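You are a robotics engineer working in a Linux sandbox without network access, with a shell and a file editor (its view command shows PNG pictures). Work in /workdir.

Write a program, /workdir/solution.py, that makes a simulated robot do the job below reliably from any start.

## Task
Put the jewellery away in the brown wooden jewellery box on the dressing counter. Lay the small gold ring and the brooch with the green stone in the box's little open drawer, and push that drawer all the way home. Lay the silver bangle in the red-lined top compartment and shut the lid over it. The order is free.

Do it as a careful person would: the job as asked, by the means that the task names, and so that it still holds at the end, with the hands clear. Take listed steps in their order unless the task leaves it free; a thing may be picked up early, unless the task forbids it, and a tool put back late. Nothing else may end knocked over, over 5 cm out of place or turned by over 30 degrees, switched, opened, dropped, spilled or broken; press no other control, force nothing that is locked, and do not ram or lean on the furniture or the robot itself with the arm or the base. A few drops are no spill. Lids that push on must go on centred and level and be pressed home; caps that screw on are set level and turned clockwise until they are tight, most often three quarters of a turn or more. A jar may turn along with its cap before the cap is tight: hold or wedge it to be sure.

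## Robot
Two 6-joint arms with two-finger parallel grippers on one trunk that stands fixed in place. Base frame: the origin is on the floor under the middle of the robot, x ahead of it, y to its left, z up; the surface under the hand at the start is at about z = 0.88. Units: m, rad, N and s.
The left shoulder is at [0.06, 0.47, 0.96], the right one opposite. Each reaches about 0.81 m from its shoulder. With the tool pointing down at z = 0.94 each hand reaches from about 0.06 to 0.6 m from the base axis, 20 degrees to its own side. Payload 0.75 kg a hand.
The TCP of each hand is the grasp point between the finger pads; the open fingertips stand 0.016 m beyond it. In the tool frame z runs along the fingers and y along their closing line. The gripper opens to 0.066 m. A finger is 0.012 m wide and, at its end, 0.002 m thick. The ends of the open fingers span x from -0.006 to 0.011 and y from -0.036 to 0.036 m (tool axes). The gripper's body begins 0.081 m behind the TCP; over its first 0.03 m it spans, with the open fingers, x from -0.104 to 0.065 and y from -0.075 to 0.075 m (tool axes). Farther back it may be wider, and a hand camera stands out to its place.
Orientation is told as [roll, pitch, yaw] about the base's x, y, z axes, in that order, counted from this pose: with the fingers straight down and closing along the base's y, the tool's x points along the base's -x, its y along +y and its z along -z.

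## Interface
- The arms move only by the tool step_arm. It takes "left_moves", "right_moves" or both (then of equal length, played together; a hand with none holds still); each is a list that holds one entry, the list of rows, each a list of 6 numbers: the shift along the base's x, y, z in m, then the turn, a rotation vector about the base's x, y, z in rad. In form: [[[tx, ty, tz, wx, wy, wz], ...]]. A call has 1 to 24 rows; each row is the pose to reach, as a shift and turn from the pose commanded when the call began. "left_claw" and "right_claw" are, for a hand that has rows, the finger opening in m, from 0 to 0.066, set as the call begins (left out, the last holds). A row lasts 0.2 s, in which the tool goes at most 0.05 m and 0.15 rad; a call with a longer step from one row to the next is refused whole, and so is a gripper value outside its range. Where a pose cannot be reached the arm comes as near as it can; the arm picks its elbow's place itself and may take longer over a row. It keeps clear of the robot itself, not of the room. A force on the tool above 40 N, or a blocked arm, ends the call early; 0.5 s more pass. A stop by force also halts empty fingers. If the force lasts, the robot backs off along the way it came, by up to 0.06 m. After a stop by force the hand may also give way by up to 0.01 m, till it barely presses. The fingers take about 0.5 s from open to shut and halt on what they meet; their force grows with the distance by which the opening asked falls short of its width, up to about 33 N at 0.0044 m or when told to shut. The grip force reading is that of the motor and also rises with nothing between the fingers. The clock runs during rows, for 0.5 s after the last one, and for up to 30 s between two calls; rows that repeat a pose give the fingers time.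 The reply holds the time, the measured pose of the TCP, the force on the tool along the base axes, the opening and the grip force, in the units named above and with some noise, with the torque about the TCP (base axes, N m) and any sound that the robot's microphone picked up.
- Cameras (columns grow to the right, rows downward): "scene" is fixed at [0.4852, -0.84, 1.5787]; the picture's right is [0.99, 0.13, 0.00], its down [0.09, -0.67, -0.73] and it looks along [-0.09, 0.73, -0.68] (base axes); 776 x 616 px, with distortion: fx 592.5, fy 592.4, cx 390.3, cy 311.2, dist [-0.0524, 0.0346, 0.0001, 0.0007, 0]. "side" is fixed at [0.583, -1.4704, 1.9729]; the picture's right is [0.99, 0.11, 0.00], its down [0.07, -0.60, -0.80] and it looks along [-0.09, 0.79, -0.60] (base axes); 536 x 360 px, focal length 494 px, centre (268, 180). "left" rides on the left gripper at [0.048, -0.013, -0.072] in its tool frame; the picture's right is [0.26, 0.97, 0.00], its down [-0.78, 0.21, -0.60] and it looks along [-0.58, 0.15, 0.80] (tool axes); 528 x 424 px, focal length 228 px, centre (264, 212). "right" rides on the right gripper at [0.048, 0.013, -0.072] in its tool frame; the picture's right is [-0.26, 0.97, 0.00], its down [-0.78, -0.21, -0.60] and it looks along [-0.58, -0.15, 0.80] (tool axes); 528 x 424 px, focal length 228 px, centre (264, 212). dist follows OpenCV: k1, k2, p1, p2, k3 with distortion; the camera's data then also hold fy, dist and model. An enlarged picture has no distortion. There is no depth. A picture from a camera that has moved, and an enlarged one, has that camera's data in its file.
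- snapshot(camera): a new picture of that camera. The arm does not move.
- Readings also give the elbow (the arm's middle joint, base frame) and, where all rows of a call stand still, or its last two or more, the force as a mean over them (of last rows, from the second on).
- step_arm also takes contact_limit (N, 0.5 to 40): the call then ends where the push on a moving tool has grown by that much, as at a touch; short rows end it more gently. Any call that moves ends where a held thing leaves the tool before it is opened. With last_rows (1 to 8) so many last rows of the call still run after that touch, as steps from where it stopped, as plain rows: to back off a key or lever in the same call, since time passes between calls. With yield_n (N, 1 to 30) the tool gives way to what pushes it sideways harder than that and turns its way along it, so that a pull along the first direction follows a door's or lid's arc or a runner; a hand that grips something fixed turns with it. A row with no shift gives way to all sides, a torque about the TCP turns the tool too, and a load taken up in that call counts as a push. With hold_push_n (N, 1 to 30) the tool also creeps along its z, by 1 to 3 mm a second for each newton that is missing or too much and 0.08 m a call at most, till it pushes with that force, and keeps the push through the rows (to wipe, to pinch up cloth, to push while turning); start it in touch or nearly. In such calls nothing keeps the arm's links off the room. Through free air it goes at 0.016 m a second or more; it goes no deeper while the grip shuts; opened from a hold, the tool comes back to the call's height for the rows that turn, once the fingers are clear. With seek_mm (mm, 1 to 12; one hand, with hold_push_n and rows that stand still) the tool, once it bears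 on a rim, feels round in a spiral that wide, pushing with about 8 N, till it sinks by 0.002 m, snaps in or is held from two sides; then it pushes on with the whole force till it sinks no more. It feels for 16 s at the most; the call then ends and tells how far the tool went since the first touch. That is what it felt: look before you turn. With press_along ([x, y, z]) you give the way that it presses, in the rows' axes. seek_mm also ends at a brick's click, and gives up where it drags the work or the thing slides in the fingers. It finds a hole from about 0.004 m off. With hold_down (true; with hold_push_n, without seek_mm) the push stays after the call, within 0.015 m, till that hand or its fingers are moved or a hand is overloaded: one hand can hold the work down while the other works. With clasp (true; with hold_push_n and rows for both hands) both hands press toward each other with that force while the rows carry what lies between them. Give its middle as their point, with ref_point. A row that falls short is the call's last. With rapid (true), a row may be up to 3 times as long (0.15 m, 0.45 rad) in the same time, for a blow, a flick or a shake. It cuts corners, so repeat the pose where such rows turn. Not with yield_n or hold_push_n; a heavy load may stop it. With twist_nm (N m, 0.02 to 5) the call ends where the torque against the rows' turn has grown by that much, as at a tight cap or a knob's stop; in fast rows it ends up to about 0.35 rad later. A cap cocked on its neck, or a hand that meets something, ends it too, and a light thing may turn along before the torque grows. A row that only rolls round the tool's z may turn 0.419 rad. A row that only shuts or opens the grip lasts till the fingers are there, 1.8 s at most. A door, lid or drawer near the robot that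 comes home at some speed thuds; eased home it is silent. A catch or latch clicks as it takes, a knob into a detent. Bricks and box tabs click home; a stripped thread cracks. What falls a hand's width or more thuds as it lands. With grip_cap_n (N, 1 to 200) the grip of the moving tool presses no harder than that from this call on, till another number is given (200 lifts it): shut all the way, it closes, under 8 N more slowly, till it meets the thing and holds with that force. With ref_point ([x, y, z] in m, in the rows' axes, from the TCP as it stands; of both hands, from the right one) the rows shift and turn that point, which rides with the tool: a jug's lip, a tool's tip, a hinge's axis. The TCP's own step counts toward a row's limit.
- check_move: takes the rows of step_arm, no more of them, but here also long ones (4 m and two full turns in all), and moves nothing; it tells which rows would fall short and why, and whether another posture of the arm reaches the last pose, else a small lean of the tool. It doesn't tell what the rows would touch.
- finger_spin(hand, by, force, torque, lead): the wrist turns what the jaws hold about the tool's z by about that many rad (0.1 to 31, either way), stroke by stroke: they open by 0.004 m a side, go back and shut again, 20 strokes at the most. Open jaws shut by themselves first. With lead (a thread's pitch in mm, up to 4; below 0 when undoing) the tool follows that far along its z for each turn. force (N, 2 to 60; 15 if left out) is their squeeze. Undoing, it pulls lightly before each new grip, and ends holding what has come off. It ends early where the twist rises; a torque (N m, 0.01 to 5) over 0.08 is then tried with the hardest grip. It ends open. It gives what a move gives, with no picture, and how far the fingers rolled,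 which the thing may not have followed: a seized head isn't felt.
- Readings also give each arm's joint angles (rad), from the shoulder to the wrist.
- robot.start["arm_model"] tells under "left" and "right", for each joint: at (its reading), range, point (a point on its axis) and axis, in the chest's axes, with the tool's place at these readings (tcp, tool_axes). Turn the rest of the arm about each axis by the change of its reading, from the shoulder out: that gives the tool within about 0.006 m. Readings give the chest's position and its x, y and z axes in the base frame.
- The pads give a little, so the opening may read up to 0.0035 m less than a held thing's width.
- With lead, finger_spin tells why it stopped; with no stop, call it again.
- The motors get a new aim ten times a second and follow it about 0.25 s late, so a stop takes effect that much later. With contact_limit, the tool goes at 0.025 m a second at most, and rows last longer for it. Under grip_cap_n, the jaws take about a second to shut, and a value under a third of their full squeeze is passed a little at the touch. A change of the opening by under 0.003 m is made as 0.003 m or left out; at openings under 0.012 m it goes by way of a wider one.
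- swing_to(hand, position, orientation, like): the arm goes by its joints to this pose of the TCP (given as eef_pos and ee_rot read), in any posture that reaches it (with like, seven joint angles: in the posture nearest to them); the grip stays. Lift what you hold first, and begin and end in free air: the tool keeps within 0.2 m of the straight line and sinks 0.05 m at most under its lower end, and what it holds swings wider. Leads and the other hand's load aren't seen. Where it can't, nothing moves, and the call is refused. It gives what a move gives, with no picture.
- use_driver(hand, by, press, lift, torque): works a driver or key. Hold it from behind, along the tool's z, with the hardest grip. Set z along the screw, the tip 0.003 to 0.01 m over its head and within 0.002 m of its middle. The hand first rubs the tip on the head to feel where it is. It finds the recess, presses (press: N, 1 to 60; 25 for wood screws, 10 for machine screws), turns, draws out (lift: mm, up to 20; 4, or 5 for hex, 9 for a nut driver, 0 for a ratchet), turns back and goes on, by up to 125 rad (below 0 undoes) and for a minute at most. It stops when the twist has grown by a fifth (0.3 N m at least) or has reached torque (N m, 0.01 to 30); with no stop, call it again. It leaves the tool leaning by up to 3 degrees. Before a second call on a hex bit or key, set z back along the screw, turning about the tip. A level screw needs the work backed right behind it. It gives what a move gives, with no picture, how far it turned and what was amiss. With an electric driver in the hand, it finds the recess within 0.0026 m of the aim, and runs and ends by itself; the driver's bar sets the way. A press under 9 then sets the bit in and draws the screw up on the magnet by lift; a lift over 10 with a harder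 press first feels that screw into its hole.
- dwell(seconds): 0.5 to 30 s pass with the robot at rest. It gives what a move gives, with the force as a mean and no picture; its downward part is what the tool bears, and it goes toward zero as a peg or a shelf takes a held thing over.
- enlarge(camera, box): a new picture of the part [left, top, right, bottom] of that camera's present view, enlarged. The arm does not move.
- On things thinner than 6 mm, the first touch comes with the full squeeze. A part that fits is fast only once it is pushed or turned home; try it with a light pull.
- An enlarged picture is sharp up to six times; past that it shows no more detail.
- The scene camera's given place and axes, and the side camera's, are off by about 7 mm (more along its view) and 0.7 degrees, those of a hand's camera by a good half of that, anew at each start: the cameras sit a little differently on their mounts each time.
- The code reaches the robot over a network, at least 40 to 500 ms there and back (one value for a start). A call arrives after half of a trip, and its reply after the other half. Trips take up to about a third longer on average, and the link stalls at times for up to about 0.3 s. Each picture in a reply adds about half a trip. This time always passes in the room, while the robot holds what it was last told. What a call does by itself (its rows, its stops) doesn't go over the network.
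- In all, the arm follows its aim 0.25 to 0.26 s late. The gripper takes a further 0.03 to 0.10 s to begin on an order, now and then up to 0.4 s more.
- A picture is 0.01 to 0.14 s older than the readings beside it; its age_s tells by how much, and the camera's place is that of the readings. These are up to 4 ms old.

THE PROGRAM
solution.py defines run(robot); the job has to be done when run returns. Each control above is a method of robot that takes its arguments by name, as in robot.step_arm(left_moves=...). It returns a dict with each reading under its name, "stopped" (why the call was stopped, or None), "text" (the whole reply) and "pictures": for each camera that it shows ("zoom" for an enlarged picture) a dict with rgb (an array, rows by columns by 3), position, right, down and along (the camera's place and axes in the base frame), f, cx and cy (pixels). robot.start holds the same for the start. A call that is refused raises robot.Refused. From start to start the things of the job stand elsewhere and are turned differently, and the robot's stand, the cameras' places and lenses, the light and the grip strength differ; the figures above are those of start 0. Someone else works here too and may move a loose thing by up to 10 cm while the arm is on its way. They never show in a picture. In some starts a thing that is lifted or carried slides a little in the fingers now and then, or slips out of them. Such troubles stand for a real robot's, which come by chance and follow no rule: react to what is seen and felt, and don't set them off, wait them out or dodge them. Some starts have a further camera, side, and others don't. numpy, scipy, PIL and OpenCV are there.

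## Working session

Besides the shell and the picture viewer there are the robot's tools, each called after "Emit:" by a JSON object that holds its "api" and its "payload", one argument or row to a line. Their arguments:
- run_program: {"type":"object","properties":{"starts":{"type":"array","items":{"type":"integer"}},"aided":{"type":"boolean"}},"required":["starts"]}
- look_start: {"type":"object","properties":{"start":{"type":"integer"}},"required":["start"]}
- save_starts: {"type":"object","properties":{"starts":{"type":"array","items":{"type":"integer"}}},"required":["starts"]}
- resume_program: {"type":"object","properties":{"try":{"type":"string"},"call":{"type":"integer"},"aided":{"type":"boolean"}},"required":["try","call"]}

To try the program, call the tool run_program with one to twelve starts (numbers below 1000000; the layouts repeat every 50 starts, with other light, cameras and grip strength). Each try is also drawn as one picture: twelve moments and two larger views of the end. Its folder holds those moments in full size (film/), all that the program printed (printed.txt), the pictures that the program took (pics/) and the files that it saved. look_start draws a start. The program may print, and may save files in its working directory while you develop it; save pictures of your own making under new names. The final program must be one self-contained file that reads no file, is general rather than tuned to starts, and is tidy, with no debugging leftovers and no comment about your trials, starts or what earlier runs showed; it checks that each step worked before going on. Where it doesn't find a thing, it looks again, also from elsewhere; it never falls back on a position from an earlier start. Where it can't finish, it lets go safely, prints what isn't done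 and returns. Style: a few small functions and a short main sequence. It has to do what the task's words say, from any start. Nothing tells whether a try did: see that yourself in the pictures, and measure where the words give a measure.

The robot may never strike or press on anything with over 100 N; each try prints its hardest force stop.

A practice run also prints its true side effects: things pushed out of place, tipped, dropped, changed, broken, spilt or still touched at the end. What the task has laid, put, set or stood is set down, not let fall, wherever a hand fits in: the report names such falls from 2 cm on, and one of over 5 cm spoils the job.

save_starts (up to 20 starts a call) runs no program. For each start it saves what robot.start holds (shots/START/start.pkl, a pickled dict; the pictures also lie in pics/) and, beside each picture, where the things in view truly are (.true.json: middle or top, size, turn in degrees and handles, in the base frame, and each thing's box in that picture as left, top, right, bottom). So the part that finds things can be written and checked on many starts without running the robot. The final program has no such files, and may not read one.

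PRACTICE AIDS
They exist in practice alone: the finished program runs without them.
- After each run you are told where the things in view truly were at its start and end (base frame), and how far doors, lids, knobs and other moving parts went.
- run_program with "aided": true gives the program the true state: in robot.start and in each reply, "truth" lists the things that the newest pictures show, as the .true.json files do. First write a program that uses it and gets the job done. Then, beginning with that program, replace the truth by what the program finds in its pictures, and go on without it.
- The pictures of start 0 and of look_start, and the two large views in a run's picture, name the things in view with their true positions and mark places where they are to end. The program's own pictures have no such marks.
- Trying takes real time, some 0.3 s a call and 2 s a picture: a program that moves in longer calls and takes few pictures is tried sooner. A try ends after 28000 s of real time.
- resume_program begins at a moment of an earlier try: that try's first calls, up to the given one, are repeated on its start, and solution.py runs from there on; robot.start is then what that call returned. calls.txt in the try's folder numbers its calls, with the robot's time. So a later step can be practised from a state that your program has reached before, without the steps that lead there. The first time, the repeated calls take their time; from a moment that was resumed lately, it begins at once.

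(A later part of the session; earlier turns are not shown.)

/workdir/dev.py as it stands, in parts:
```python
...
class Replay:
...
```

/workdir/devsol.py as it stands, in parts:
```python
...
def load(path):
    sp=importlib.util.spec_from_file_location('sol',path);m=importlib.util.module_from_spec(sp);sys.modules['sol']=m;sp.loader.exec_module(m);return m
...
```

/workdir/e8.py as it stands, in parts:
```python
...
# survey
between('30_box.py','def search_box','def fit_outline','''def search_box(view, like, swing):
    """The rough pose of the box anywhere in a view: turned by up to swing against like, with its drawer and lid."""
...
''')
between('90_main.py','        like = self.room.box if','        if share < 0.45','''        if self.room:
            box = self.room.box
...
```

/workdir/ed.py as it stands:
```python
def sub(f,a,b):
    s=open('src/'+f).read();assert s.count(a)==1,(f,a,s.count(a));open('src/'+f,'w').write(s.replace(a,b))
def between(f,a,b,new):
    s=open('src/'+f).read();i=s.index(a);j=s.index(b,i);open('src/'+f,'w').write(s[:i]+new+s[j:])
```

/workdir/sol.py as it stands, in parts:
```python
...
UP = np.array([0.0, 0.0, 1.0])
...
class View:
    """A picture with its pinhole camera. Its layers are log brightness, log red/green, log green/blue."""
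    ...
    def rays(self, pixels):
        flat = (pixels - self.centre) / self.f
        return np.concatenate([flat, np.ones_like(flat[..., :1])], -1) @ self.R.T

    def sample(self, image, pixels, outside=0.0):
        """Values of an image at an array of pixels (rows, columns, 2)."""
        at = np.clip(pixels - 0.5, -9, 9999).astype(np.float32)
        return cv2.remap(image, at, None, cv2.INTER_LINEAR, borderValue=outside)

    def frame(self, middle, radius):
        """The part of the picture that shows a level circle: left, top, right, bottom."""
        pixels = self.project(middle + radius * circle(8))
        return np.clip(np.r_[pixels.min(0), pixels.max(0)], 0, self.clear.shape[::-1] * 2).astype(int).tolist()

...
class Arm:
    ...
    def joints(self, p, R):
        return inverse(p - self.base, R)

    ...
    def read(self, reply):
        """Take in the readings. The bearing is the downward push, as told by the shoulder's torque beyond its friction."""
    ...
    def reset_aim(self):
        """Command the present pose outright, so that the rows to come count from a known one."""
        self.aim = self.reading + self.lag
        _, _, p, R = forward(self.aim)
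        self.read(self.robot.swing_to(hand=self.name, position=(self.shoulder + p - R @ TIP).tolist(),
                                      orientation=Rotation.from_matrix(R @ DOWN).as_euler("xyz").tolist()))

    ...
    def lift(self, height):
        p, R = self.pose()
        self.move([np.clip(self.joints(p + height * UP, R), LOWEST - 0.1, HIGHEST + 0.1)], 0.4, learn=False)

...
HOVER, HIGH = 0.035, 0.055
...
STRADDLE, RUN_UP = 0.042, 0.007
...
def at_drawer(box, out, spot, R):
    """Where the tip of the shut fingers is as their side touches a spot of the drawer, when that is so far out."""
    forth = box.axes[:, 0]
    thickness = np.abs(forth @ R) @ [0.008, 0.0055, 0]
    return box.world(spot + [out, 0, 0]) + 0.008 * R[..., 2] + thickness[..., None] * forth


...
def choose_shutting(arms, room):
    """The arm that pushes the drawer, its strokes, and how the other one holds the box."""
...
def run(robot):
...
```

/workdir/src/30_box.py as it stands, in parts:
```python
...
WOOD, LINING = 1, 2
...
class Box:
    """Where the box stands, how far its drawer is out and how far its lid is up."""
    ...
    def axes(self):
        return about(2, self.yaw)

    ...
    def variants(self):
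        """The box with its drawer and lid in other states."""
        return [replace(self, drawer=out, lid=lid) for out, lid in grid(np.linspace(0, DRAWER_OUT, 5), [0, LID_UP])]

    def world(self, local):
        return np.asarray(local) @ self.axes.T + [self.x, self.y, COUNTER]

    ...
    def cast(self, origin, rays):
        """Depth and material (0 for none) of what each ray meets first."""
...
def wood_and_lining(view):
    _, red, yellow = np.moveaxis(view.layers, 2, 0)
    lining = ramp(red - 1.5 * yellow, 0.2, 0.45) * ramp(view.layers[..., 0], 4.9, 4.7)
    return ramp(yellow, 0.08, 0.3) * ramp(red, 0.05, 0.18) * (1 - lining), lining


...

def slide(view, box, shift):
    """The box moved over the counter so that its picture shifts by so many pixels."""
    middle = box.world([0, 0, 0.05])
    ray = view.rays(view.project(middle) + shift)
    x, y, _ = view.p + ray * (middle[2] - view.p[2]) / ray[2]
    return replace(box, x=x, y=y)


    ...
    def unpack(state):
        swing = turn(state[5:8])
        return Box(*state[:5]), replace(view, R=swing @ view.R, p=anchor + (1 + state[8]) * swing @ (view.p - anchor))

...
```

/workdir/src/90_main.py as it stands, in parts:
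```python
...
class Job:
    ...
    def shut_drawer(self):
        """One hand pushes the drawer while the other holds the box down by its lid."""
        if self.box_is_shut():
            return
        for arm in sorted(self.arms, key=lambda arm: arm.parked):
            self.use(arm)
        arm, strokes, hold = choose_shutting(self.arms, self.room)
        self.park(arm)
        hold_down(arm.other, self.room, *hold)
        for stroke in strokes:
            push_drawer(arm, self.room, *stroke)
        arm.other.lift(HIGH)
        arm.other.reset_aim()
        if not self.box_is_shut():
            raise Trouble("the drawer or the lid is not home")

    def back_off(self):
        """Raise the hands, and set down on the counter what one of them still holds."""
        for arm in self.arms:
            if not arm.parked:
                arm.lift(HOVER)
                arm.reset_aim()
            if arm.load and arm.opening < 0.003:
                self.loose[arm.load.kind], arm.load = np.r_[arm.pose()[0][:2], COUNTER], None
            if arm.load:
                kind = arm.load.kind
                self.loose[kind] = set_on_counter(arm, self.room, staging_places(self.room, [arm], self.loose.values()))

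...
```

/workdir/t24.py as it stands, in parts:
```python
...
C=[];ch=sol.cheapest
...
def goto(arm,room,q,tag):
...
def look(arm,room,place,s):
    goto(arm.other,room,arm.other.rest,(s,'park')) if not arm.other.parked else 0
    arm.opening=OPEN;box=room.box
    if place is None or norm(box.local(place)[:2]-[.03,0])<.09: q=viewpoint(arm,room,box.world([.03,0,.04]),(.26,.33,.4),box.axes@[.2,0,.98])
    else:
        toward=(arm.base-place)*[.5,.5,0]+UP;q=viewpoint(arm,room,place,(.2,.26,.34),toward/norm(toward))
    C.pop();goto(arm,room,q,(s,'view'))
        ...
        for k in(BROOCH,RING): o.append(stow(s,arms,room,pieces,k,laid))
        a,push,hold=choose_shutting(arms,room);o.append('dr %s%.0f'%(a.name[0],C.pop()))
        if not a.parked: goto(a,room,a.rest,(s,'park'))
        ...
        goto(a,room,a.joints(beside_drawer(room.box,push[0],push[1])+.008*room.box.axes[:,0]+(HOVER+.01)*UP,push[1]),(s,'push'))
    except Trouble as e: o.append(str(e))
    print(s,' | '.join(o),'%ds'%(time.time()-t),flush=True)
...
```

```bash
cd /workdir && cat > /tmp/e.py <<'E'
from ed import *
sub('90_main.py','''        arm.other.lift(HIGH)
        arm.other.reset_aim()
''','''        arm.other.reset_aim()
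        arm.other.lift(HOVER)
''')
sub('90_main.py','''                arm.lift(HOVER)
                arm.reset_aim()
''','''                arm.reset_aim()
                arm.lift(HOVER)
''')
E
python3 /tmp/e.py && sh build.sh; python3 - <<'E'
s=open('/workdir/t24.py').read()
a=s.index("        a,push,hold=choose_shutting");b=s.index("    except Trouble as e: o.append")
s=s[:a]+'''        a,strokes,hold=choose_shutting(arms,room);o.append('dr %s%.0f'%(a.name[0],C.pop()))
        if not a.parked: goto(a,room,a.rest,(s,'park'))
        b=a.other;a.opening=b.opening=0;goto(b,room,b.joints(hold[0]+HOVER*UP,hold[1]),(s,'hold'));b.reading=b.joints(*hold)
        for end,spot,F,L in strokes:
            goto(a,room,a.joints(at_drawer(room.box,room.box.drawer+RUN_UP,spot,F)-.05*F[:,2],F),(s,'push'));room.box.drawer=end
            a.reading=a.joints(at_drawer(room.box,end+RUN_UP,spot,L)-.05*L[:,2],L)
        b.reading=b.joints(hold[0]+HOVER*UP,hold[1]);goto(b,room,b.rest,(s,'park'));goto(a,room,a.rest,(s,'park'))
'''+s[b:]
s=s.replace("box.world([.03,0,.04]),(.26,.33,.4),box.axes@[.2,0,.98]","box.world([.05,0,.035]),(.25,.32,.39),box.axes@[.25,0,.97]")
open('/workdir/t24.py','w').write(s)
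E
```

```text
(no output)
```

Emit:
{"api": "run_program", "payload": {
  "starts": [12,31,32,2,4,21],
  "aided": true
}}

```text
start 12: the program ran to its end; ended at 164 s after 90 calls; force stops 0; side effects: none; picture: runs/016_start12/film.png
truly, at the start (base frame, m): ring middle [0.525, -0.345, 0.887], turned 180.0 degrees; jewel box drawer top [0.417, 0.019, 0.891], turned 118.0 degrees; brooch middle [0.502, -0.307, 0.887], turned -160.0 degrees; jewellery box drawer middle [0.418, 0.02, 0.895], slid to 0.06 (shut 0.0, open 0.06); bangle middle [0.51, -0.41, 0.888], turned -180.0 degrees; jewel box top [0.361, -0.011, 0.919], turned 118.0 degrees; jewellery box lid middle [0.319, -0.034, 1.0], turned to 85.0 degrees (shut 0.0, open 85.0); jewellery box middle [0.361, -0.011, 0.914], turned 118.0 degrees; heated roller middle [0.52, 0.51, 0.91], turned -180.0 degrees; gel brush middle [0.472, -0.13, 0.888], turned -178.0 degrees; nail gel pot middle [0.54, -0.185, 0.891], turned 180.0 degrees; heated roller set switch middle [0.574, 0.501, 0.9], slid to -0.0 (shut 0.0, open 0.012); nail tip card middle [0.518, -0.09, 0.885], turned -90.0 degrees; heated roller middle [0.623, 0.465, 0.95], turned 180.0 degrees; heated roller middle [0.623, 0.517, 0.95], turned 180.0 degrees; heated roller middle [0.623, 0.413, 0.95], turned 180.0 degrees
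truly, at the end (base frame, m): ring middle [0.524, -0.354, 0.887], turned 180.0 degrees; jewel box drawer top [0.417, 0.019, 0.891], turned 118.0 degrees; brooch middle [0.501, -0.316, 0.887], turned -160.0 degrees; jewellery box drawer middle [0.418, 0.02, 0.895], slid to 0.06 (shut 0.0, open 0.06); bangle middle [0.506, -0.425, 0.888], turned 178.0 degrees; jewel box top [0.361, -0.011, 0.919], turned 118.0 degrees; jewellery box lid middle [0.319, -0.034, 1.0], turned to 85.0 degrees (shut 0.0, open 85.0); toothpaste pump pump middle [0.515, -0.777, 1.027], slid to -0.0 (shut 0.0, open 0.012); rinse bowl middle [0.518, -0.595, 0.91], turned -180.0 degrees; toothpaste pump middle [0.52, -0.78, 0.943], turned -120.0 degrees; heated roller middle [0.52, 0.51, 0.91], turned -180.0 degrees; hair dryer filter grille middle [0.51, 0.812, 0.924], turned to -0.0 degrees (shut 0.0, open 110.0)
truly, parts that move: jewellery box drawer slides from 0 (shut) to 60 (open) mm: 60 at the start, 60 to 60 on the way, 60 at the end; jewellery box lid turns from 0 (shut) to 85 (open) degrees: 85 at the start, 85 to 85 on the way, 85 at the end; heated roller set switch slides from 0 (shut) to 12 (open) mm: -0 at the start, -0 to -0 on the way, -0 at the end; toothpaste pump pump slides from 0 (shut) to 12 (open) mm: -0 at the start, -0 to -0 on the way, -0 at the end; heated roller set lid turns from 0 (shut) to 95 (open) degrees: -0 at the start, -0 to -0 on the way, -0 at the end; straightener arm turns from 0 (shut) to 8 (open) degrees: -0 at the start, -0 to -0 on the way, -0 at the end; hair dryer filter grille turns from 0 (shut) to 110 (open) degrees: -0 at the start, -0 to -0 on the way, -0 at the end; wax warmer dial turns from 0 (shut) to 120 (open) degrees: 0 at the start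, 0 to 0 on the way, 0 at the end
Trouble: no hand can take the bangle.
Trouble: something is in the right hand's way.
Trouble: something is in the right hand's way.
Trouble: something is in the right hand's way.
Trouble: something is in the right hand's way.
Trouble: something is in the right hand's way.
Not done: lay the bangle in the top; shut the lid; lay the brooch in the drawer; lay the ring in the drawer; shut the drawer.

start 31: the program ran to its end; ended at 541 s after 283 calls; force stops 0; side effects: none; picture: runs/016_start31/film.png
truly, at the start (base frame, m): ring middle [0.525, -0.145, 0.887], turned 180.0 degrees; jewel box drawer top [0.4, 0.145, 0.891], turned 78.0 degrees; brooch middle [0.502, -0.107, 0.887], turned -160.0 degrees; jewellery box drawer middle [0.4, 0.145, 0.895], slid to 0.06 (shut 0.0, open 0.06); bangle middle [0.51, -0.21, 0.888], turned 180.0 degrees; jewel box top [0.337, 0.158, 0.919], turned 78.0 degrees; jewellery box lid middle [0.29, 0.168, 1.0], turned to 85.0 degrees (shut 0.0, open 85.0); jewellery box middle [0.337, 0.158, 0.914], turned 78.0 degrees; gel brush middle [0.472, 0.07, 0.888], turned -178.0 degrees; trinket dish middle [0.51, -0.165, 0.887], turned -90.0 degrees; nail tip card middle [0.518, 0.11, 0.885], turned -90.0 degrees; wax pot middle [0.515, 0.28, 0.908], turned -90.0 degrees; nail gel pot middle [0.54, 0.015, 0.891], turned 180.0 degrees; ultrasonic start button middle [0.583, -0.185, 0.918], slid to -0.0 (shut 0.0, open 0.003); wax warmer dial middle [0.572, 0.28, 0.91], turned to 0.0 degrees (shut 0.0, open 120.0); ultrasonic cleaner lid middle [0.655, -0.165, 0.993], turned to -0.0 degrees (shut 0.0, open 105.0)
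truly, at the end (base frame, m): ring middle [0.348, 0.135, 0.894], turned -82.0 degrees; jewel box drawer top [0.341, 0.157, 0.891], turned 78.0 degrees; brooch middle [0.357, 0.182, 0.894], turned -157.0 degrees; jewellery box drawer middle [0.341, 0.157, 0.895], slid to 0.0 (shut 0.0, open 0.06); bangle middle [0.328, 0.133, 0.923], turned 166.0 degrees; jewel box top [0.337, 0.158, 0.919], turned 78.0 degrees; jewellery box lid middle [0.34, 0.158, 0.953], turned to -0.0 degrees (shut 0.0, open 85.0); toothpaste pump pump middle [0.515, -0.577, 1.027], slid to -0.0 (shut 0.0, open 0.012); toothpaste pump middle [0.52, -0.58, 0.943], turned -120.0 degrees; heated roller middle [0.52, 0.71, 0.91], turned 180.0 degrees; face cloth middle [0.515, 0.47, 0.886], its own corners [[0.562, 0.571, 0.883], [0.56, 0.569, 0.889], [0.553, 0.373, 0.889], [0.558, 0.372, 0.883]], 54% lying open
truly, parts that move: jewellery box drawer slides from 0 (shut) to 60 (open) mm: 60 at the start, -0 to 60 on the way, 0 at the end; jewellery box lid turns from 0 (shut) to 85 (open) degrees: 85 at the start, -0 to 85 on the way, -0 at the end; ultrasonic start button slides from 0 (shut) to 3 (open) mm: -0 at the start, -0 to -0 on the way, -0 at the end; wax warmer dial turns from 0 (shut) to 120 (open) degrees: 0 at the start, 0 to 0 on the way, 0 at the end; ultrasonic cleaner lid turns from 0 (shut) to 105 (open) degrees: -0 at the start, -0 to -0 on the way, -0 at the end; toothpaste pump pump slides from 0 (shut) to 12 (open) mm: -0 at the start, -0 to -0 on the way, -0 at the end; nail lamp button slides from 0 (shut) to 3 (open) mm: -0 at the start, -0 to -0 on the way, -0 at the end; water flosser dial turns from 0 (shut) to 120 (open) degrees: 0 at the start, 0 to 0 on the way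, 0 at the end
The jewellery is put away.

start 32: the program ran to its end; ended at 477 s after 257 calls; force stops 0; side effects: none; picture: runs/016_start32/film.png
truly, at the start (base frame, m): ring middle [0.525, -0.145, 0.887], turned 180.0 degrees; jewel box drawer top [0.412, 0.17, 0.891], turned 57.0 degrees; brooch middle [0.502, -0.107, 0.887], turned -160.0 degrees; jewellery box drawer middle [0.412, 0.17, 0.895], slid to 0.06 (shut 0.0, open 0.06); bangle middle [0.51, -0.21, 0.888], turned -180.0 degrees; jewel box top [0.358, 0.205, 0.919], turned 57.0 degrees; jewellery box lid middle [0.318, 0.231, 1.0], turned to 85.0 degrees (shut 0.0, open 85.0); jewellery box middle [0.358, 0.205, 0.914], turned 57.0 degrees; wax pot middle [0.515, 0.28, 0.908], turned -90.0 degrees; gel brush middle [0.472, 0.07, 0.888], turned -178.0 degrees; trinket dish middle [0.51, -0.165, 0.887], turned -90.0 degrees; nail tip card middle [0.518, 0.11, 0.885], turned -90.0 degrees; nail gel pot middle [0.54, 0.015, 0.891], turned 180.0 degrees; wax warmer dial middle [0.572, 0.28, 0.91], turned to 0.0 degrees (shut 0.0, open 120.0); ultrasonic start button middle [0.584, -0.185, 0.918], slid to -0.0 (shut 0.0, open 0.003); ultrasonic cleaner lid middle [0.656, -0.165, 0.993], turned to -0.0 degrees (shut 0.0, open 105.0)
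truly, at the end (base frame, m): ring middle [0.382, 0.217, 0.894], turned 159.0 degrees; jewel box drawer top [0.36, 0.205, 0.891], turned 59.0 degrees; brooch middle [0.356, 0.175, 0.894], turned -108.0 degrees; jewellery box drawer middle [0.36, 0.204, 0.895], slid to 0.0 (shut 0.0, open 0.06); bangle middle [0.368, 0.231, 0.923], turned -18.0 degrees; jewel box top [0.356, 0.207, 0.919], turned 59.0 degrees; jewellery box lid middle [0.359, 0.205, 0.953], turned to -0.0 degrees (shut 0.0, open 85.0); toothpaste pump middle [0.52, -0.58, 0.943], turned -120.0 degrees; heated roller middle [0.52, 0.71, 0.91], turned -180.0 degrees; night guard middle [0.532, -0.505, 0.885], turned -100.0 degrees
truly, parts that move: jewellery box drawer slides from 0 (shut) to 60 (open) mm: 60 at the start, -0 to 60 on the way, 0 at the end; jewellery box lid turns from 0 (shut) to 85 (open) degrees: 85 at the start, -0 to 85 on the way, -0 at the end; wax warmer dial turns from 0 (shut) to 120 (open) degrees: 0 at the start, 0 to 0 on the way, 0 at the end; ultrasonic start button slides from 0 (shut) to 3 (open) mm: -0 at the start, -0 to -0 on the way, -0 at the end; ultrasonic cleaner lid turns from 0 (shut) to 105 (open) degrees: -0 at the start, -0 to -0 on the way, -0 at the end; wax warmer lid turns from 0 (shut) to 105 (open) degrees: -0 at the start, -0 to -0 on the way, -0 at the end; toothpaste pump pump slides from 0 (shut) to 12 (open) mm: -0 at the start, -0 to -0 on the way, -0 at the end; nail lamp button slides from 0 (shut) to 3 (open) mm: -0 at the start, -0 to -0 on the way, -0 at the end
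The jewellery is put away.

start 2: the program ran to its end; ended at 421 s after 267 calls; force stops 1, the hardest at 40 N; side effects: none; picture: runs/016_start2/film.png
truly, at the start (base frame, m): ring middle [0.575, -0.295, 0.887], turned 180.0 degrees; jewel box drawer top [0.346, 0.214, 0.891], turned -64.0 degrees; brooch middle [0.552, -0.257, 0.887], turned -160.0 degrees; jewellery box drawer middle [0.345, 0.214, 0.895], slid to 0.06 (shut 0.0, open 0.06); bangle middle [0.56, -0.36, 0.888], turned -180.0 degrees; jewel box top [0.403, 0.242, 0.919], turned -64.0 degrees; jewellery box lid middle [0.446, 0.263, 1.0], turned to 85.0 degrees (shut 0.0, open 85.0); jewellery box middle [0.403, 0.242, 0.914], turned -64.0 degrees; gel brush middle [0.522, -0.08, 0.888], turned -178.0 degrees; wax pot middle [0.565, 0.13, 0.908], turned -90.0 degrees; face cloth middle [0.564, 0.32, 0.886], its own corners [[0.611, 0.421, 0.883], [0.61, 0.42, 0.889], [0.602, 0.223, 0.889], [0.608, 0.222, 0.883]], 54% lying open; nail tip card middle [0.568, -0.04, 0.885], turned -90.0 degrees; nail gel pot middle [0.59, -0.135, 0.891], turned 180.0 degrees; wax warmer dial middle [0.622, 0.13, 0.91], turned to 0.0 degrees (shut 0.0, open 120.0); facial steamer switch middle [0.626, 0.316, 0.915], slid to 0.0 (shut 0.0, open 0.012)
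truly, at the end (base frame, m): ring middle [0.397, 0.217, 0.894], turned -115.0 degrees; jewel box drawer top [0.401, 0.241, 0.891], turned -64.0 degrees; brooch middle [0.378, 0.262, 0.894], turned -107.0 degrees; jewellery box drawer middle [0.401, 0.241, 0.895], slid to 0.0 (shut 0.0, open 0.06); bangle middle [0.418, 0.221, 0.923], turned -120.0 degrees; jewel box top [0.405, 0.243, 0.919], turned -64.0 degrees; jewellery box lid middle [0.402, 0.241, 0.953], turned to -0.0 degrees (shut 0.0, open 85.0); toothpaste pump pump middle [0.565, -0.727, 1.027], slid to -0.0 (shut 0.0, open 0.012); toothpaste pump middle [0.57, -0.73, 0.943], turned -120.0 degrees; heated roller middle [0.57, 0.56, 0.91], turned -180.0 degrees
truly, parts that move: jewellery box drawer slides from 0 (shut) to 60 (open) mm: 60 at the start, -0 to 60 on the way, 0 at the end; jewellery box lid turns from 0 (shut) to 85 (open) degrees: 85 at the start, -0 to 85 on the way, -0 at the end; wax warmer dial turns from 0 (shut) to 120 (open) degrees: 0 at the start, 0 to 0 on the way, 0 at the end; facial steamer switch slides from 0 (shut) to 12 (open) mm: 0 at the start, 0 to 0 on the way, 0 at the end; toothpaste pump pump slides from 0 (shut) to 12 (open) mm: -0 at the start, -0 to -0 on the way, -0 at the end; wax warmer lid turns from 0 (shut) to 105 (open) degrees: -0 at the start, -0 to -0 on the way, -0 at the end; ultrasonic start button slides from 0 (shut) to 3 (open) mm: -0 at the start, -0 to -0 on the way, -0 at the end; ultrasonic cleaner lid turns from 0 (shut) to 105 (open) degrees: -0 at the start, -0 to -0 on the way, -0 at the end
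Trouble: the right arm was stopped: stopped in row 1 (right hand): the force on the tool passed its limit at 40 N (the readings are from after the stop); the commanded pose is now the measured one.
The jewellery is put away.

start 4: the program ran to its end; ended at 490 s after 288 calls; force stops 0; side effects: none; picture: runs/016_start4/film.png
truly, at the start (base frame, m): ring middle [0.575, -0.195, 0.887], turned 180.0 degrees; jewel box drawer top [0.319, 0.207, 0.891], turned -170.0 degrees; brooch middle [0.552, -0.157, 0.887], turned -160.0 degrees; jewellery box drawer middle [0.319, 0.207, 0.895], slid to 0.06 (shut 0.0, open 0.06); bangle middle [0.56, -0.26, 0.888], turned 180.0 degrees; jewel box top [0.33, 0.144, 0.919], turned -170.0 degrees; jewellery box lid middle [0.339, 0.097, 1.0], turned to 85.0 degrees (shut 0.0, open 85.0); jewellery box middle [0.33, 0.144, 0.914], turned -170.0 degrees; wax pot middle [0.565, 0.23, 0.908], turned -90.0 degrees; gel brush middle [0.522, 0.02, 0.888], turned -178.0 degrees; trinket dish middle [0.56, -0.215, 0.887], turned -90.0 degrees; nail tip card middle [0.568, 0.06, 0.885], turned -90.0 degrees; wax warmer dial middle [0.622, 0.23, 0.91], turned to 0.0 degrees (shut 0.0, open 120.0); nail gel pot middle [0.59, -0.035, 0.891], turned 180.0 degrees; face cloth middle [0.565, 0.42, 0.886], its own corners [[0.612, 0.521, 0.883], [0.61, 0.519, 0.889], [0.603, 0.323, 0.889], [0.608, 0.322, 0.883]], 54% lying open; wax warmer lid middle [0.712, 0.23, 1.004], turned to -0.0 degrees (shut 0.0, open 105.0)
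truly, at the end (base frame, m): ring middle [0.318, 0.156, 0.894], turned -109.0 degrees; jewel box drawer top [0.329, 0.148, 0.891], turned -170.0 degrees; brooch middle [0.361, 0.166, 0.894], turned -111.0 degrees; jewellery box drawer middle [0.329, 0.149, 0.895], slid to 0.0 (shut 0.0, open 0.06); bangle middle [0.333, 0.142, 0.923], turned 132.0 degrees; jewel box top [0.33, 0.144, 0.919], turned -170.0 degrees; jewellery box lid middle [0.33, 0.147, 0.953], turned to -0.0 degrees (shut 0.0, open 85.0); toothpaste pump pump middle [0.565, -0.627, 1.027], slid to -0.0 (shut 0.0, open 0.012); toothpaste pump middle [0.57, -0.63, 0.943], turned -120.0 degrees
truly, parts that move: jewellery box drawer slides from 0 (shut) to 60 (open) mm: 60 at the start, -0 to 60 on the way, 0 at the end; jewellery box lid turns from 0 (shut) to 85 (open) degrees: 85 at the start, -0 to 85 on the way, -0 at the end; wax warmer dial turns from 0 (shut) to 120 (open) degrees: 0 at the start, 0 to 0 on the way, 0 at the end; wax warmer lid turns from 0 (shut) to 105 (open) degrees: -0 at the start, -0 to -0 on the way, -0 at the end; toothpaste pump pump slides from 0 (shut) to 12 (open) mm: -0 at the start, -0 to -0 on the way, -0 at the end; ultrasonic cleaner lid turns from 0 (shut) to 105 (open) degrees: -0 at the start, -0 to -0 on the way, -0 at the end; nail lamp button slides from 0 (shut) to 3 (open) mm: -0 at the start, -0 to -0 on the way, -0 at the end; water flosser dial turns from 0 (shut) to 120 (open) degrees: 0 at the start, 0 to 0 on the way, 0 at the end
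The jewellery is put away.

start 21: the program ran to its end; ended at 398 s after 268 calls; force stops 0; side effects: none; picture: runs/016_start21/film.png
truly, at the start (base frame, m): ring middle [0.525, -0.395, 0.887], turned 180.0 degrees; jewel box drawer top [0.26, 0.129, 0.891], turned -160.0 degrees; brooch middle [0.502, -0.357, 0.887], turned -160.0 degrees; jewellery box drawer middle [0.259, 0.129, 0.895], slid to 0.06 (shut 0.0, open 0.06); bangle middle [0.51, -0.46, 0.888], turned 180.0 degrees; jewel box top [0.282, 0.069, 0.919], turned -160.0 degrees; jewellery box lid middle [0.299, 0.024, 1.0], turned to 85.0 degrees (shut 0.0, open 85.0); jewellery box middle [0.282, 0.069, 0.914], turned -160.0 degrees; gel brush middle [0.472, -0.18, 0.888], turned -178.0 degrees; nail tip card middle [0.518, -0.14, 0.885], turned -90.0 degrees; wax pot middle [0.515, 0.03, 0.908], turned -90.0 degrees; nail gel pot middle [0.54, -0.235, 0.891], turned 180.0 degrees; face cloth middle [0.515, 0.22, 0.886], its own corners [[0.562, 0.321, 0.883], [0.56, 0.319, 0.889], [0.553, 0.123, 0.889], [0.558, 0.122, 0.883]], 54% lying open; nail lamp button middle [0.64, -0.22, 0.969], slid to -0.0 (shut 0.0, open 0.003); wax warmer dial middle [0.572, 0.03, 0.91], turned to 0.0 degrees (shut 0.0, open 120.0); facial steamer switch middle [0.576, 0.216, 0.915], slid to 0.0 (shut 0.0, open 0.012)
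truly, at the end (base frame, m): ring middle [0.305, 0.091, 0.894], turned -142.0 degrees; brooch middle [0.248, 0.081, 0.894], turned -131.0 degrees; jewellery box drawer middle [0.281, 0.073, 0.895], slid to 0.0 (shut 0.0, open 0.06); bangle middle [0.284, 0.067, 0.923], turned -137.0 degrees; jewel box top [0.282, 0.069, 0.919], turned -160.0 degrees; jewellery box lid middle [0.281, 0.072, 0.953], turned to -0.0 degrees (shut 0.0, open 85.0); toothpaste pump pump middle [0.515, -0.827, 1.027], slid to -0.0 (shut 0.0, open 0.012); rinse bowl middle [0.518, -0.645, 0.91], turned 180.0 degrees; heated roller middle [0.52, 0.46, 0.91], turned 180.0 degrees; toothpaste pump middle [0.52, -0.83, 0.943], turned -120.0 degrees
truly, parts that move: jewellery box drawer slides from 0 (shut) to 60 (open) mm: 60 at the start, -0 to 60 on the way, 0 at the end; jewellery box lid turns from 0 (shut) to 85 (open) degrees: 85 at the start, -0 to 85 on the way, -0 at the end; nail lamp button slides from 0 (shut) to 3 (open) mm: -0 at the start, -0 to -0 on the way, -0 at the end; wax warmer dial turns from 0 (shut) to 120 (open) degrees: 0 at the start, 0 to 0 on the way, 0 at the end; facial steamer switch slides from 0 (shut) to 12 (open) mm: 0 at the start, 0 to 0 on the way, 0 at the end; toothpaste pump pump slides from 0 (shut) to 12 (open) mm: -0 at the start, -0 to -0 on the way, -0 at the end; wax warmer lid turns from 0 (shut) to 105 (open) degrees: -0 at the start, -0 to -0 on the way, -0 at the end; straightener arm turns from 0 (shut) to 8 (open) degrees: -0 at the start, -0 to -0 on the way, -0 at the end
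The jewellery is put away.
```

```bash
cd /workdir; cut -c1-190 runs/016_start12/trace.txt | head -64; echo; grep -v ' mv ' runs/012_start12/trace.txt | cut -c1-190 | head -24
```

```text
  3   5.5     mv r 1 tip [ 187.3 -628.7 1132.6] e [-1.6  3.8  4.2] F [ 5. -6.  8.] bear -22.8 bend 1.60
  4   7.4     mv l 1 tip [ 185.9  628.3 1132.4] e [-3.  -4.1  4. ] F [ 6.  6. 10.] bear -21.5 bend 1.61
  5   7.4 survey [365.4  13.9] yaw 26.7 drawer 58.7 lid 85.0 [0.78] T [361. -11.] 28.0 0.06 85.0
  6   7.4   cost look there 4.7
  7  15.3     mv r 36 tip [ 396.1  -33.  1118.2] e [ 1.9 -2.2 -1.2] F [-12. -13.  -9.] bear -11.8 bend 0.72
  9  16.3   see_box r [0.72, 0.89, 0.67, 0.83, 0.62, 0.43, 0.6, 0.5, 0.65, 0.72, 0.73] dtip [-5.2  8.5 36.6] [365.4  13.9] yaw 26.9 drawer 0.1 lid 0.0 T [361. -11.] 28.0 0.06 85.0
 10  23.9     mv r 36 tip [ 478.1 -289.2  978.6] e [ 0.4 -0.3 -0.4] F [14.  6.  0.] bear -11.0 bend 1.57
 12  24.9   cand bangle [(0.17, [516, -293, 882]), (0.08, [560, -289, 882])] T [ 510. -410.  888.]
 12  24.9   cand brooch [(0.83, [528, -296, 882])] T [ 502. -307.  887.]
 12  24.9   cand ring [(0.46, [554, -340, 882])] T [ 525. -345.  887.]
 13  24.9   sight bangle None [(0.11, [516, -293, 886])] T [ 510. -410.  888.] tilt 0 
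 14  24.9   sight bangle None [(0.13, [514, -299, 886])] T [ 510. -410.  888.] tilt 0 
 15  24.9   sight bangle None [(0.08, [631, -435, 886])] T [ 510. -410.  888.] tilt 0 
 16  26.8     mv r 36 tip [ 489.2 -322.7  977.7] e [-0.2  0.2  1. ] F [13.  5.  0.] bear -10.9 bend 1.64
 18  27.8   cand bangle [(0.81, [529, -412, 882]), (0.25, [517, -288, 882])] T [ 510. -410.  888.]
 18  27.8   cand brooch [(0.6, [531, -295, 882])] T [ 502. -307.  887.]
 18  27.8   cand ring [(0.83, [554, -338, 882])] T [ 525. -345.  887.]
 19  27.8   sight bangle [-0.2  0.5  0. ] [(0.96, [529, -412, 886])] T [ 510. -410.  888.] tilt 0 
 19  27.8 TROUBLE in cheapest no hand can take the bangle
 21  34.5     mv r 1 tip [ 489.1 -325.  1013.4] e [ 0.5 -0.8  1.4] F [ 1. -0. -8.] bear -17.8 bend 1.57
 22  37.4     mv r 36 tip [ 187.2 -628.7 1134.3] e [-0.8  3.7  3.3] F [ 5. -3.  2.] bear -24.4 bend 1.60
 23  37.4 survey [365.3  14. ] yaw 26.7 drawer 58.6 lid 85.0 [0.37, 0.44, 0.39, 0.45, 0.62, 0.62, 0.35, 0.19, 0.65, 0.66, 0.44, 0.44, 0.6, 0.6, 0.52, 0.52, 0.65, 0.65, 0.49, 0.28, 0.77, 0.77
 24  49.5     mv r 36 tip [ 520.1 -435.3  976.2] e [-0.7 -1.4  0.3] F [-16.   1.  -2.] bear -13.1 bend 1.14
 26  50.4   cand bangle [(0.83, [537, -402, 882]), (0.2, [522, -276, 882])] T [ 510. -410.  888.]
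 26  50.4   cand brooch [(0.96, [533, -282, 882])] T [ 502. -307.  887.]
 26  50.4   cand ring [(0.74, [556, -326, 882]), (0.21, [532, -293, 882])] T [ 525. -345.  887.]
 27  50.4   sight bangle [0.5 1.1 0. ] [(0.97, [538, -402, 886])] T [ 510. -410.  888.] tilt 0 
 27  50.4   cost take the bangle 8.0
 27  50.4 TAKE right bangle [ 537.6 -401.5  882. ] 32.0 (yaw -45 roll 0 pitch 0)
 29  59.7     mv r 36 tip [ 514.8 -424.3  916.6] e [-0.2 -0.2 -0.4] F [ 2. -1.  4.] bear -6.3 bend 1.26
 30  59.7   sight bangle [-2.  -2.3  0. ] [(0.83, [536, -404, 886])] T [ 510. -410.  888.] tilt 0 
 31  60.8     mv r 1 tip [ 514.  -425.3  907.4] e [1.  1.1 7.4] F [ 7.  2. 20.] bear 10.1 bend 1.29
 32  60.8   sight bangle [-1.1  1.2  0. ] [(0.77, [534, -403, 886])] T [ 510. -410.  888.] tilt 0 
 33  61.8     mv r 1 tip [ 514.2 -425.4  907.3] e [ 2.4 -0.1 12.3] F [-2.  0. 20.] bear 9.9 bend 1.31
 33  61.8 TROUBLE in touch_down something is in the right hand's way
 35  63.8     mv r 1 tip [ 513.8 -425.5  940.8] e [-0.2 -0.2 -1.8] F [ 0.  1. -9.] bear -18.2 bend 1.24
 36  66.6     mv r 36 tip [ 187.3 -629.8 1134.4] e [-0.8  2.6  3.4] F [ 6. -7.  6.] bear -22.3 bend 1.60
 37  66.6 survey [365.6  13.8] yaw 26.6 drawer 57.8 lid 85.0 [0.72, 0.73, 0.41, 0.43, 0.65, 0.65, 0.35, 0.28, 0.63, 0.63, 0.4, 0.41, 0.6, 0.6, 0.51, 0.51, 0.62, 0.61, 0.5, 0.3, 0.76, 0.76] T
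 38  74.3     mv r 36 tip [ 531.2 -425.9  974.5] e [ 2.  -2.2 -1.4] F [-16.   0.  -3.] bear -13.2 bend 1.09
 40  75.5   cand bangle [(0.87, [536, -403, 882]), (0.19, [692, -542, 882])] T [ 510. -410.  888.]
 40  75.5   cand brooch [(0.49, [529, -288, 882])] T [ 502. -307.  887.]
 40  75.5   cand ring [(0.74, [554, -326, 882]), (0.33, [530, -293, 882])] T [ 525. -345.  887.]
 41  75.5   sight bangle [-0.3  1.4  0. ] [(0.94, [536, -402, 886])] T [ 510. -410.  888.] tilt 0 
 41  75.5   cost take the bangle 7.9
 41  75.5 TAKE right bangle [ 535.9 -401.5  882. ] 32.0 (yaw -45 roll 0 pitch 0)
 43  81.9     mv r 36 tip [ 514.  -424.7  915.8] e [ 0.7 -0.6 -1.2] F [18.  1. -1.] bear -9.4 bend 1.26
 44  81.9   sight bangle [ 0.4 -2.5  0. ] [(0.91, [536, -404, 886])] T [ 510. -410.  888.] tilt 0 
 45  82.9     mv r 1 tip [ 513.6 -425.5  907.4] e [-0.1  1.1  7.4] F [ 3.  1. 17.] bear 6.2 bend 1.29
 46  82.9   sight bangle [0.4 0.4 0. ] [(0.8, [537, -404, 886])] T [ 510. -410.  888.] tilt 0 
 47  84.0     mv r 1 tip [ 514.1 -425.4  907.3] e [-0.   0.7 12.3] F [ 1.  1. 24.] bear 13.3 bend 1.30
 47  84.0 TROUBLE in touch_down something is in the right hand's way
 49  86.0     mv r 1 tip [ 514.6 -425.3  942.4] e [ 0.6  0.1 -0.2] F [ 1.  1. -7.] bear -16.4 bend 1.23
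 50  88.8     mv r 36 tip [ 188.9 -627.6 1135.1] e [0.8 4.7 4. ] F [ 6. -5.  6.] bear -21.6 bend 1.60
 51  88.8 survey [365.3  13.9] yaw 26.7 drawer 58.7 lid 85.0 [0.7, 0.7, 0.37, 0.43, 0.62, 0.61, 0.34, 0.23, 0.61, 0.62, 0.45, 0.43, 0.6, 0.59, 0.49, 0.49, 0.62, 0.6, 0.48, 0.29, 0.75, 0.76] 
 52  96.6     mv r 36 tip [ 529.9 -425.4  976.1] e [ 2.3 -1.7  0.2] F [-16.   1.  -3.] bear -12.7 bend 1.09
 54  98.0   cand bangle [(0.89, [536, -403, 882]), (0.2, [693, -546, 882])] T [ 511. -410.  888.]
 54  98.0   cand brooch [(0.76, [531, -282, 882]), (0.05, [553, -327, 882])] T [ 502. -307.  887.]
 54  98.0   cand ring [(0.7, [555, -326, 882]), (0.26, [528, -294, 882])] T [ 525. -345.  887.]
 55  98.0   sight bangle [0.3 1.7 0. ] [(0.97, [536, -401, 886])] T [ 511. -410.  888.] tilt 0 
 55  98.0   cost take the bangle 7.7
 55  98.0 TAKE right bangle [ 535.8 -401.4  882. ] 32.0 (yaw -45 roll 0 pitch 0)
 57 105.6     mv r 36 tip [ 513.3 -424.6  916.3] e [ 0.  -0.6 -0.7] F [18.  2. -2.] bear -10.2 bend 1.27
 58 105.6   sight bangle [ 1.3 -2.7  0. ] [(0.93, [537, -404, 886])] T [ 511. -410.  888.] tilt 0 
 59 106.7     mv r 1 tip [ 514.5 -426.   907.4] e [0.1 0.7 7.4] F [ 4.  2. 20.] bear 9.6 bend 1.29

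  5   6.9 box [365.4  13.9] yaw 26.7 drawer 58.7 lid 85.0 share 0.78 T [361. -11.] 28.0 0.06 85.0
  6   6.9   cost look there 4.2
 10  17.5   see_box r [0.72] dtip [-2.9 20.3 13.5] [365.4  13.7] yaw 27.0 drawer 60.0 lid 84.1 T [361. -11.] 28.0 0.06 85.0
 13  21.2   cand bangle [(0.34, [520, -387, 882]), (0.31, [559, -130, 882])] T [ 510. -410.  888.]
 13  21.2   cand brooch [(0.85, [518, -280, 882])] T [ 502. -307.  887.]
 13  21.2   cand ring [(0.96, [542, -322, 882]), (0.06, [522, -287, 882])] T [ 525. -345.  887.]
 14  21.2   sight bangle None [(0.38, [520, -387, 886])] T [ 510. -410.  888.] tilt 0 
 15  21.2   sight bangle None [(0.21, [558, -132, 886])] T [ 510. -410.  888.] tilt 0 
 16  21.2   sight bangle None [(0.21, [508, -277, 886])] T [ 510. -410.  888.] tilt 0 
 19  23.9   cand bangle [(0.98, [525, -390, 882]), (0.05, [510, -277, 882])] T [ 510. -410.  888.]
 19  23.9   cand brooch [(0.95, [518, -279, 882])] T [ 502. -307.  887.]
 19  23.9   cand ring [(0.99, [541, -321, 882]), (0.09, [515, -272, 882])] T [ 525. -345.  887.]
 20  23.9   sight bangle [-0.8  1.4  0. ] [(0.97, [524, -389, 886])] T [ 510. -410.  888.] tilt 0 
 20  23.9   cost take the bangle 7.8
 20  23.9 TAKE right bangle [ 524.4 -388.8  882. ] 32.0 (yaw -45 roll 0 pitch 0)
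 24  35.4   sight bangle [ 2.4 -8.7  0. ] [(0.95, [527, -397, 886])] T [ 510. -410.  888.] tilt 0 
 26  36.4   sight bangle [0.2 0.2 0. ] [(0.89, [527, -397, 886])] T [ 510. -410.  888.] tilt 0 
 29  38.8   feel off [0.  0.  6.1]
 31  39.6   sight bangle [-3.3  1.9  0. ] [(0.79, [524, -395, 896])] T [ 510. -410.  888.] tilt 0 
 32  40.9     grip 0.0073 30.4
 33  42.2 took [ 3.6 32.  -4.2] 0.0073
 33  42.2 LAY right [ 297. -100.  880.] local [-112.5  -70.3    0. ] (yaw -0 roll 0 pitch 0) askew 0
 39  50.6   feel off [ 0.   0.  -0.1]
 45  58.0   cand bangle [(0.49, [307, -109, 882])] T [ 296. -122.  884.]
```

```bash
cd /workdir && ls runs/016_start12/pics | grep png | tr '\n' ' '; grep -B14 -A3 TROUBLE runs/016_start2/trace.txt | cut -c1-150; for s in 31 32 2 4 21; do echo $s $(grep -E 'pressed|knob|HEARD' runs/016_start$s/trace.txt | cut -c1-70); done
```

```text
000_left.png 000_right.png 000_scene.png 000_side.png 006_scene.png 007_scene.png 011_right.png 015_right.png 016_zoom.png 017_zoom.png 018_zoom.png 021_right.png 022_zoom.png 027_scene.png 031_right.png 032_zoom.png 036_right.png 038_right.png 044_scene.png 048_right.png 049_zoom.png 053_right.png 055_right.png 061_scene.png 065_right.png 066_zoom.png 070_right.png 072_right.png 078_scene.png 082_right.png 083_zoom.png 087_right.png 089_right.png 095_scene.png 099_right.png 100_zoom.png 104_right.png 106_right.png 241 368.4     mv r 1 tip [287.6 182.9 904.4] e [ 0.  -0.8 -5.2] F [ 7. 17. -3.] bear -8.3 bend 0.89
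242 369.2     mv r 1 tip [286.8 183.3 904.1] e [-0.8 -0.3 -5.5] F [10. 26. -3.] bear -8.6 bend 0.89
243 370.5     mv r 1 tip [292.9 199.4 901.1] e [0.3 0.5 6.6] F [ -9. -23.  -0.] bear -8.0 bend 0.79
244 371.3     mv r 1 tip [293.  200.4 901.3] e [0.5 1.5 6.8] F [ 2. -1.  4.] bear -2.5 bend 0.78
245 372.2     mv r 1 tip [291.6 198.3 892.7] e [-0.9 -0.5 -1.8] F [-1. -6.  4.] bear -2.9 bend 0.79
246 375.5     mv r 5 tip [314.8 211.4 895.6] e [-2.2  0.1  0.6] F [-12. -25.   2.] bear -7.3 bend 0.71
247 376.3     mv r 1 tip [317.7 212.9 895.3] e [-1.   0.7  0.4] F [-12. -28.   0.] bear -7.7 bend 0.70
248 377.1     mv r 1 tip [318.6 213.6 895.4] e [-1.9  0.5  0.5] F [-13. -27.  -0.] bear -8.3 bend 0.69
249 377.9     mv r 1 tip [320.1 214.2 895.5] e [-2.2  0.2  0.5] F [-12. -27.   1.] bear -7.4 bend 0.68
250 378.8     mv r 1 tip [322.1 215.2 895.4] e [-2.   0.3  0.4] F [-12. -28.   0.] bear -7.6 bend 0.66
251 379.6     mv r 1 tip [323.6 216.3 895.5] e [-2.2  0.4  0.5] F [-13. -28.   2.] bear -6.4 bend 0.65
252 380.4     mv r 1 tip [325.8 217.1 895.6] e [-1.8  0.4  0.6] F [-14. -28.   0.] bear -8.1 bend 0.63
253 381.3     mv r 1 tip [327.4 218.1 895.3] e [-2.   0.5  0.3] F [-13. -29.   1.] bear -7.0 bend 0.62
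254 382.1     mv r 1 tip [328.3 218.7 895.4] e [-2.9  0.1  0.4] F [-17. -34.   2.] bear -6.2 bend 0.60
255 383.4 TROUBLE in send the right arm was stopped: stopped in row 1 (right hand): the force on the tool passed its limit at 40 N (the readings are f
257 385.5     mv r 1 tip [327.6 219.7 920.2] e [-0.6 -1.  -9.1] F [ 0.  1. -8.] bear -13.7 bend 0.52
259 387.6     mv l 1 tip [387.  237.2 995.8] e [-0.9 -1.1 -0.2] F [ 1. -1. -8.] bear -18.8 bend 1.30
261 401.4     mv r 73 tip [ 184.6 -633.8 1131.3] e [-0.5  1.1  2.6] F [ 6. -6.  8.] bear -19.7 bend 1.60
31 274 511.9 pressed 4.7 282 535.7 knob 0.6 fit 0.0 cam [103.4 0.6 280. ]
32 80 156.0 HEARD heard: thud 248 450.9 pressed 7.7 256 472.6 knob 1.2 fit 0.0 cam [ 99.8 17.5 283.4]
2 76 121.3 HEARD heard: thud 266 416.9 knob -1.2 fit 0.0 cam [122.2 -3.7 276.3]
4 100 184.0 HEARD heard: thud 276 466.4 HEARD heard: thud 279 469.4 pressed 1.8 287 485.6 knob -0.5 fit 0.0 cam [129.8 4.9 274.6]
21 84 137.9 HEARD heard: thud 259 381.1 pressed 1.6 267 393.8 knob -0.8 fit 0.0 cam [130.2 -8.1 274.8]
```

```bash
cd /workdir && cat > /tmp/e.py <<'E'
from ed import *
sub('30_box.py','''def slide(view''','''def overlap(view, box):
    """How well the box's wood and lining agree with the colours in a view, 0 to 1."""
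    left, top, right, bottom = view.frame(box.world([0.02, 0, 0.07]), 0.15)
    pixels = np.dstack(np.meshgrid(np.linspace(left, right, 80), np.linspace(top, bottom, 80)))
    material = box.cast(view.p, view.rays(pixels.reshape(-1, 2)))[1].reshape(80, 80)
    seen = np.array([view.sample(image, pixels) for image in wood_and_lining(view)])
    due, clear = np.array([material == WOOD, material == LINING]), view.sample(view.clear, pixels)
    return (np.minimum(seen, due) * clear).sum() / max((np.maximum(seen, due) * clear).sum(), 1)


def slide(view''')
E
python3 /tmp/e.py && sh build.sh; cat > t33.py <<'E'
"""replay a run; for each see_box, list share/overlap of all variants"""
import sys,dev,exp,pickle,numpy as np,contextlib,io
from dataclasses import astuple
new=exp.load('sol.py');run=sys.argv[1];last=int(sys.argv[2])
sol=exp.load(f'runs/{run}/sol_used.py');r=dev.Replay(run);r.c=r.c[:last+1];f=sol.fit_outline
def g(unpack,state,spread,reaches):
    o=f(unpack,state,spread,reaches);b,v=unpack(o[0])
    print(r.n,'d%.0f l%.0f share %.2f ov %.2f'%(b.drawer*1e3,np.degrees(b.lid),o[2],new.overlap(v,new.Box(*astuple(b)))),'chi %.1f'%((o[0]-state)@np.linalg.solve(spread,o[0]-state)),file=sys.stderr);return o
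sol.fit_outline=g
try:
    with contextlib.redirect_stdout(io.StringIO()): sol.run(r)
except dev.End: pass
E
python3 t33.py 016_start12 24 2>&1 | paste - - ; python3 - <<'E'
from sol import *
import pickle,glob
for f in sorted(glob.glob('data/insp_*.pkl')):
    print(f[10:-4],*['%.2f/%.2f'%(overlap(View(*v),Box(*b)),max(overlap(View(*v),o) for o in Box(*b).variants() if abs(o.lid-b[4])>.5)) for n,v,b,t in pickle.load(open(f,'rb'))])
E
python3 m.py v/a.png 2 0 runs/016_start12/pics/011_right.png runs/016_start12/pics/038_right.png
```

```text
5 d59 l85 share 0.78 ov 0.80 chi 8.5	9 d60 l85 share 0.72 ov 0.71 chi 2.5
9 d0 l-0 share 0.89 ov 0.10 chi 5.7	9 d-0 l85 share 0.67 ov 0.65 chi 2.3
9 d14 l-0 share 0.83 ov 0.10 chi 5.8	9 d7 l85 share 0.62 ov 0.65 chi 6.4
9 d31 l-0 share 0.43 ov 0.15 chi 1.2	9 d30 l85 share 0.60 ov 0.69 chi 2.6
9 d46 l-0 share 0.50 ov 0.17 chi 1.7	9 d44 l85 share 0.65 ov 0.69 chi 2.5
9 d62 l-0 share 0.72 ov 0.19 chi 2.5	9 d60 l85 share 0.73 ov 0.71 chi 2.4
23 d0 l0 share 0.37 ov 0.30 chi 0.5	23 d-0 l0 share 0.44 ov 0.62 chi 0.6
23 d0 l0 share 0.39 ov 0.30 chi 0.5	23 d-0 l0 share 0.45 ov 0.62 chi 0.6
23 d0 l85 share 0.62 ov 0.66 chi 2.1	23 d0 l85 share 0.62 ov 0.66 chi 2.2
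23 d15 l-0 share 0.35 ov 0.35 chi 0.4	23 d15 l0 share 0.19 ov 0.53 chi 0.2
23 d15 l86 share 0.65 ov 0.70 chi 2.6	23 d15 l86 share 0.66 ov 0.70 chi 2.8
23 d31 l0 share 0.44 ov 0.40 chi 1.2	23 d31 l0 share 0.44 ov 0.40 chi 0.9
23 d30 l85 share 0.60 ov 0.74 chi 0.8	23 d30 l86 share 0.60 ov 0.74 chi 2.3
23 d44 l-0 share 0.52 ov 0.41 chi 0.6	23 d44 l-0 share 0.52 ov 0.41 chi 0.6
23 d46 l86 share 0.65 ov 0.77 chi 1.2	23 d46 l86 share 0.65 ov 0.77 chi 1.2
23 d60 l0 share 0.49 ov 0.41 chi 0.3	23 d60 l0 share 0.28 ov 0.47 chi 1.0
23 d59 l85 share 0.77 ov 0.80 chi 8.5	23 d59 l85 share 0.77 ov 0.80 chi 8.5
011_start0 0.74/0.22 0.74/0.21 0.69/0.22 0.70/0.24 0.76/0.25 0.79/0.29 0.73/0.21
011_start7 0.89/0.24 0.86/0.27 0.84/0.26 0.83/0.26 0.83/0.25 0.83/0.31 0.88/0.19
012_start1 0.91/0.33 0.89/0.33 0.85/0.31 0.92/0.29 0.89/0.35 0.89/0.34 0.90/0.18 0.91/0.18 0.90/0.19 0.87/0.18
012_start12 0.65/0.16 0.85/0.23 0.84/0.22 0.62/0.22 0.51/0.23 0.66/0.23 0.77/0.28 0.51/0.22 0.65/0.23 0.63/0.14
012_start15 0.83/0.24 0.82/0.20 0.83/0.28 0.74/0.24 0.47/0.18 0.67/0.25 0.57/0.22 0.68/0.25 0.80/0.21 0.69/0.14
012_start16 0.83/0.29 0.82/0.32 0.87/0.31 0.78/0.24 0.85/0.29 0.82/0.38 0.80/0.24 0.84/0.26 0.84/0.26 0.85/0.22
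012_start29 0.84/0.30 0.82/0.32 0.83/0.26 0.79/0.25 0.77/0.31 0.76/0.31 0.70/0.15
012_start38 0.85/0.26 0.88/0.33 0.79/0.21 0.80/0.28 0.78/0.25 0.80/0.33 0.67/0.20 0.80/0.29 0.81/0.20 0.83/0.20 0.83/0.19 0.84/0.19 0.77/0.15 0.77/0.17
```

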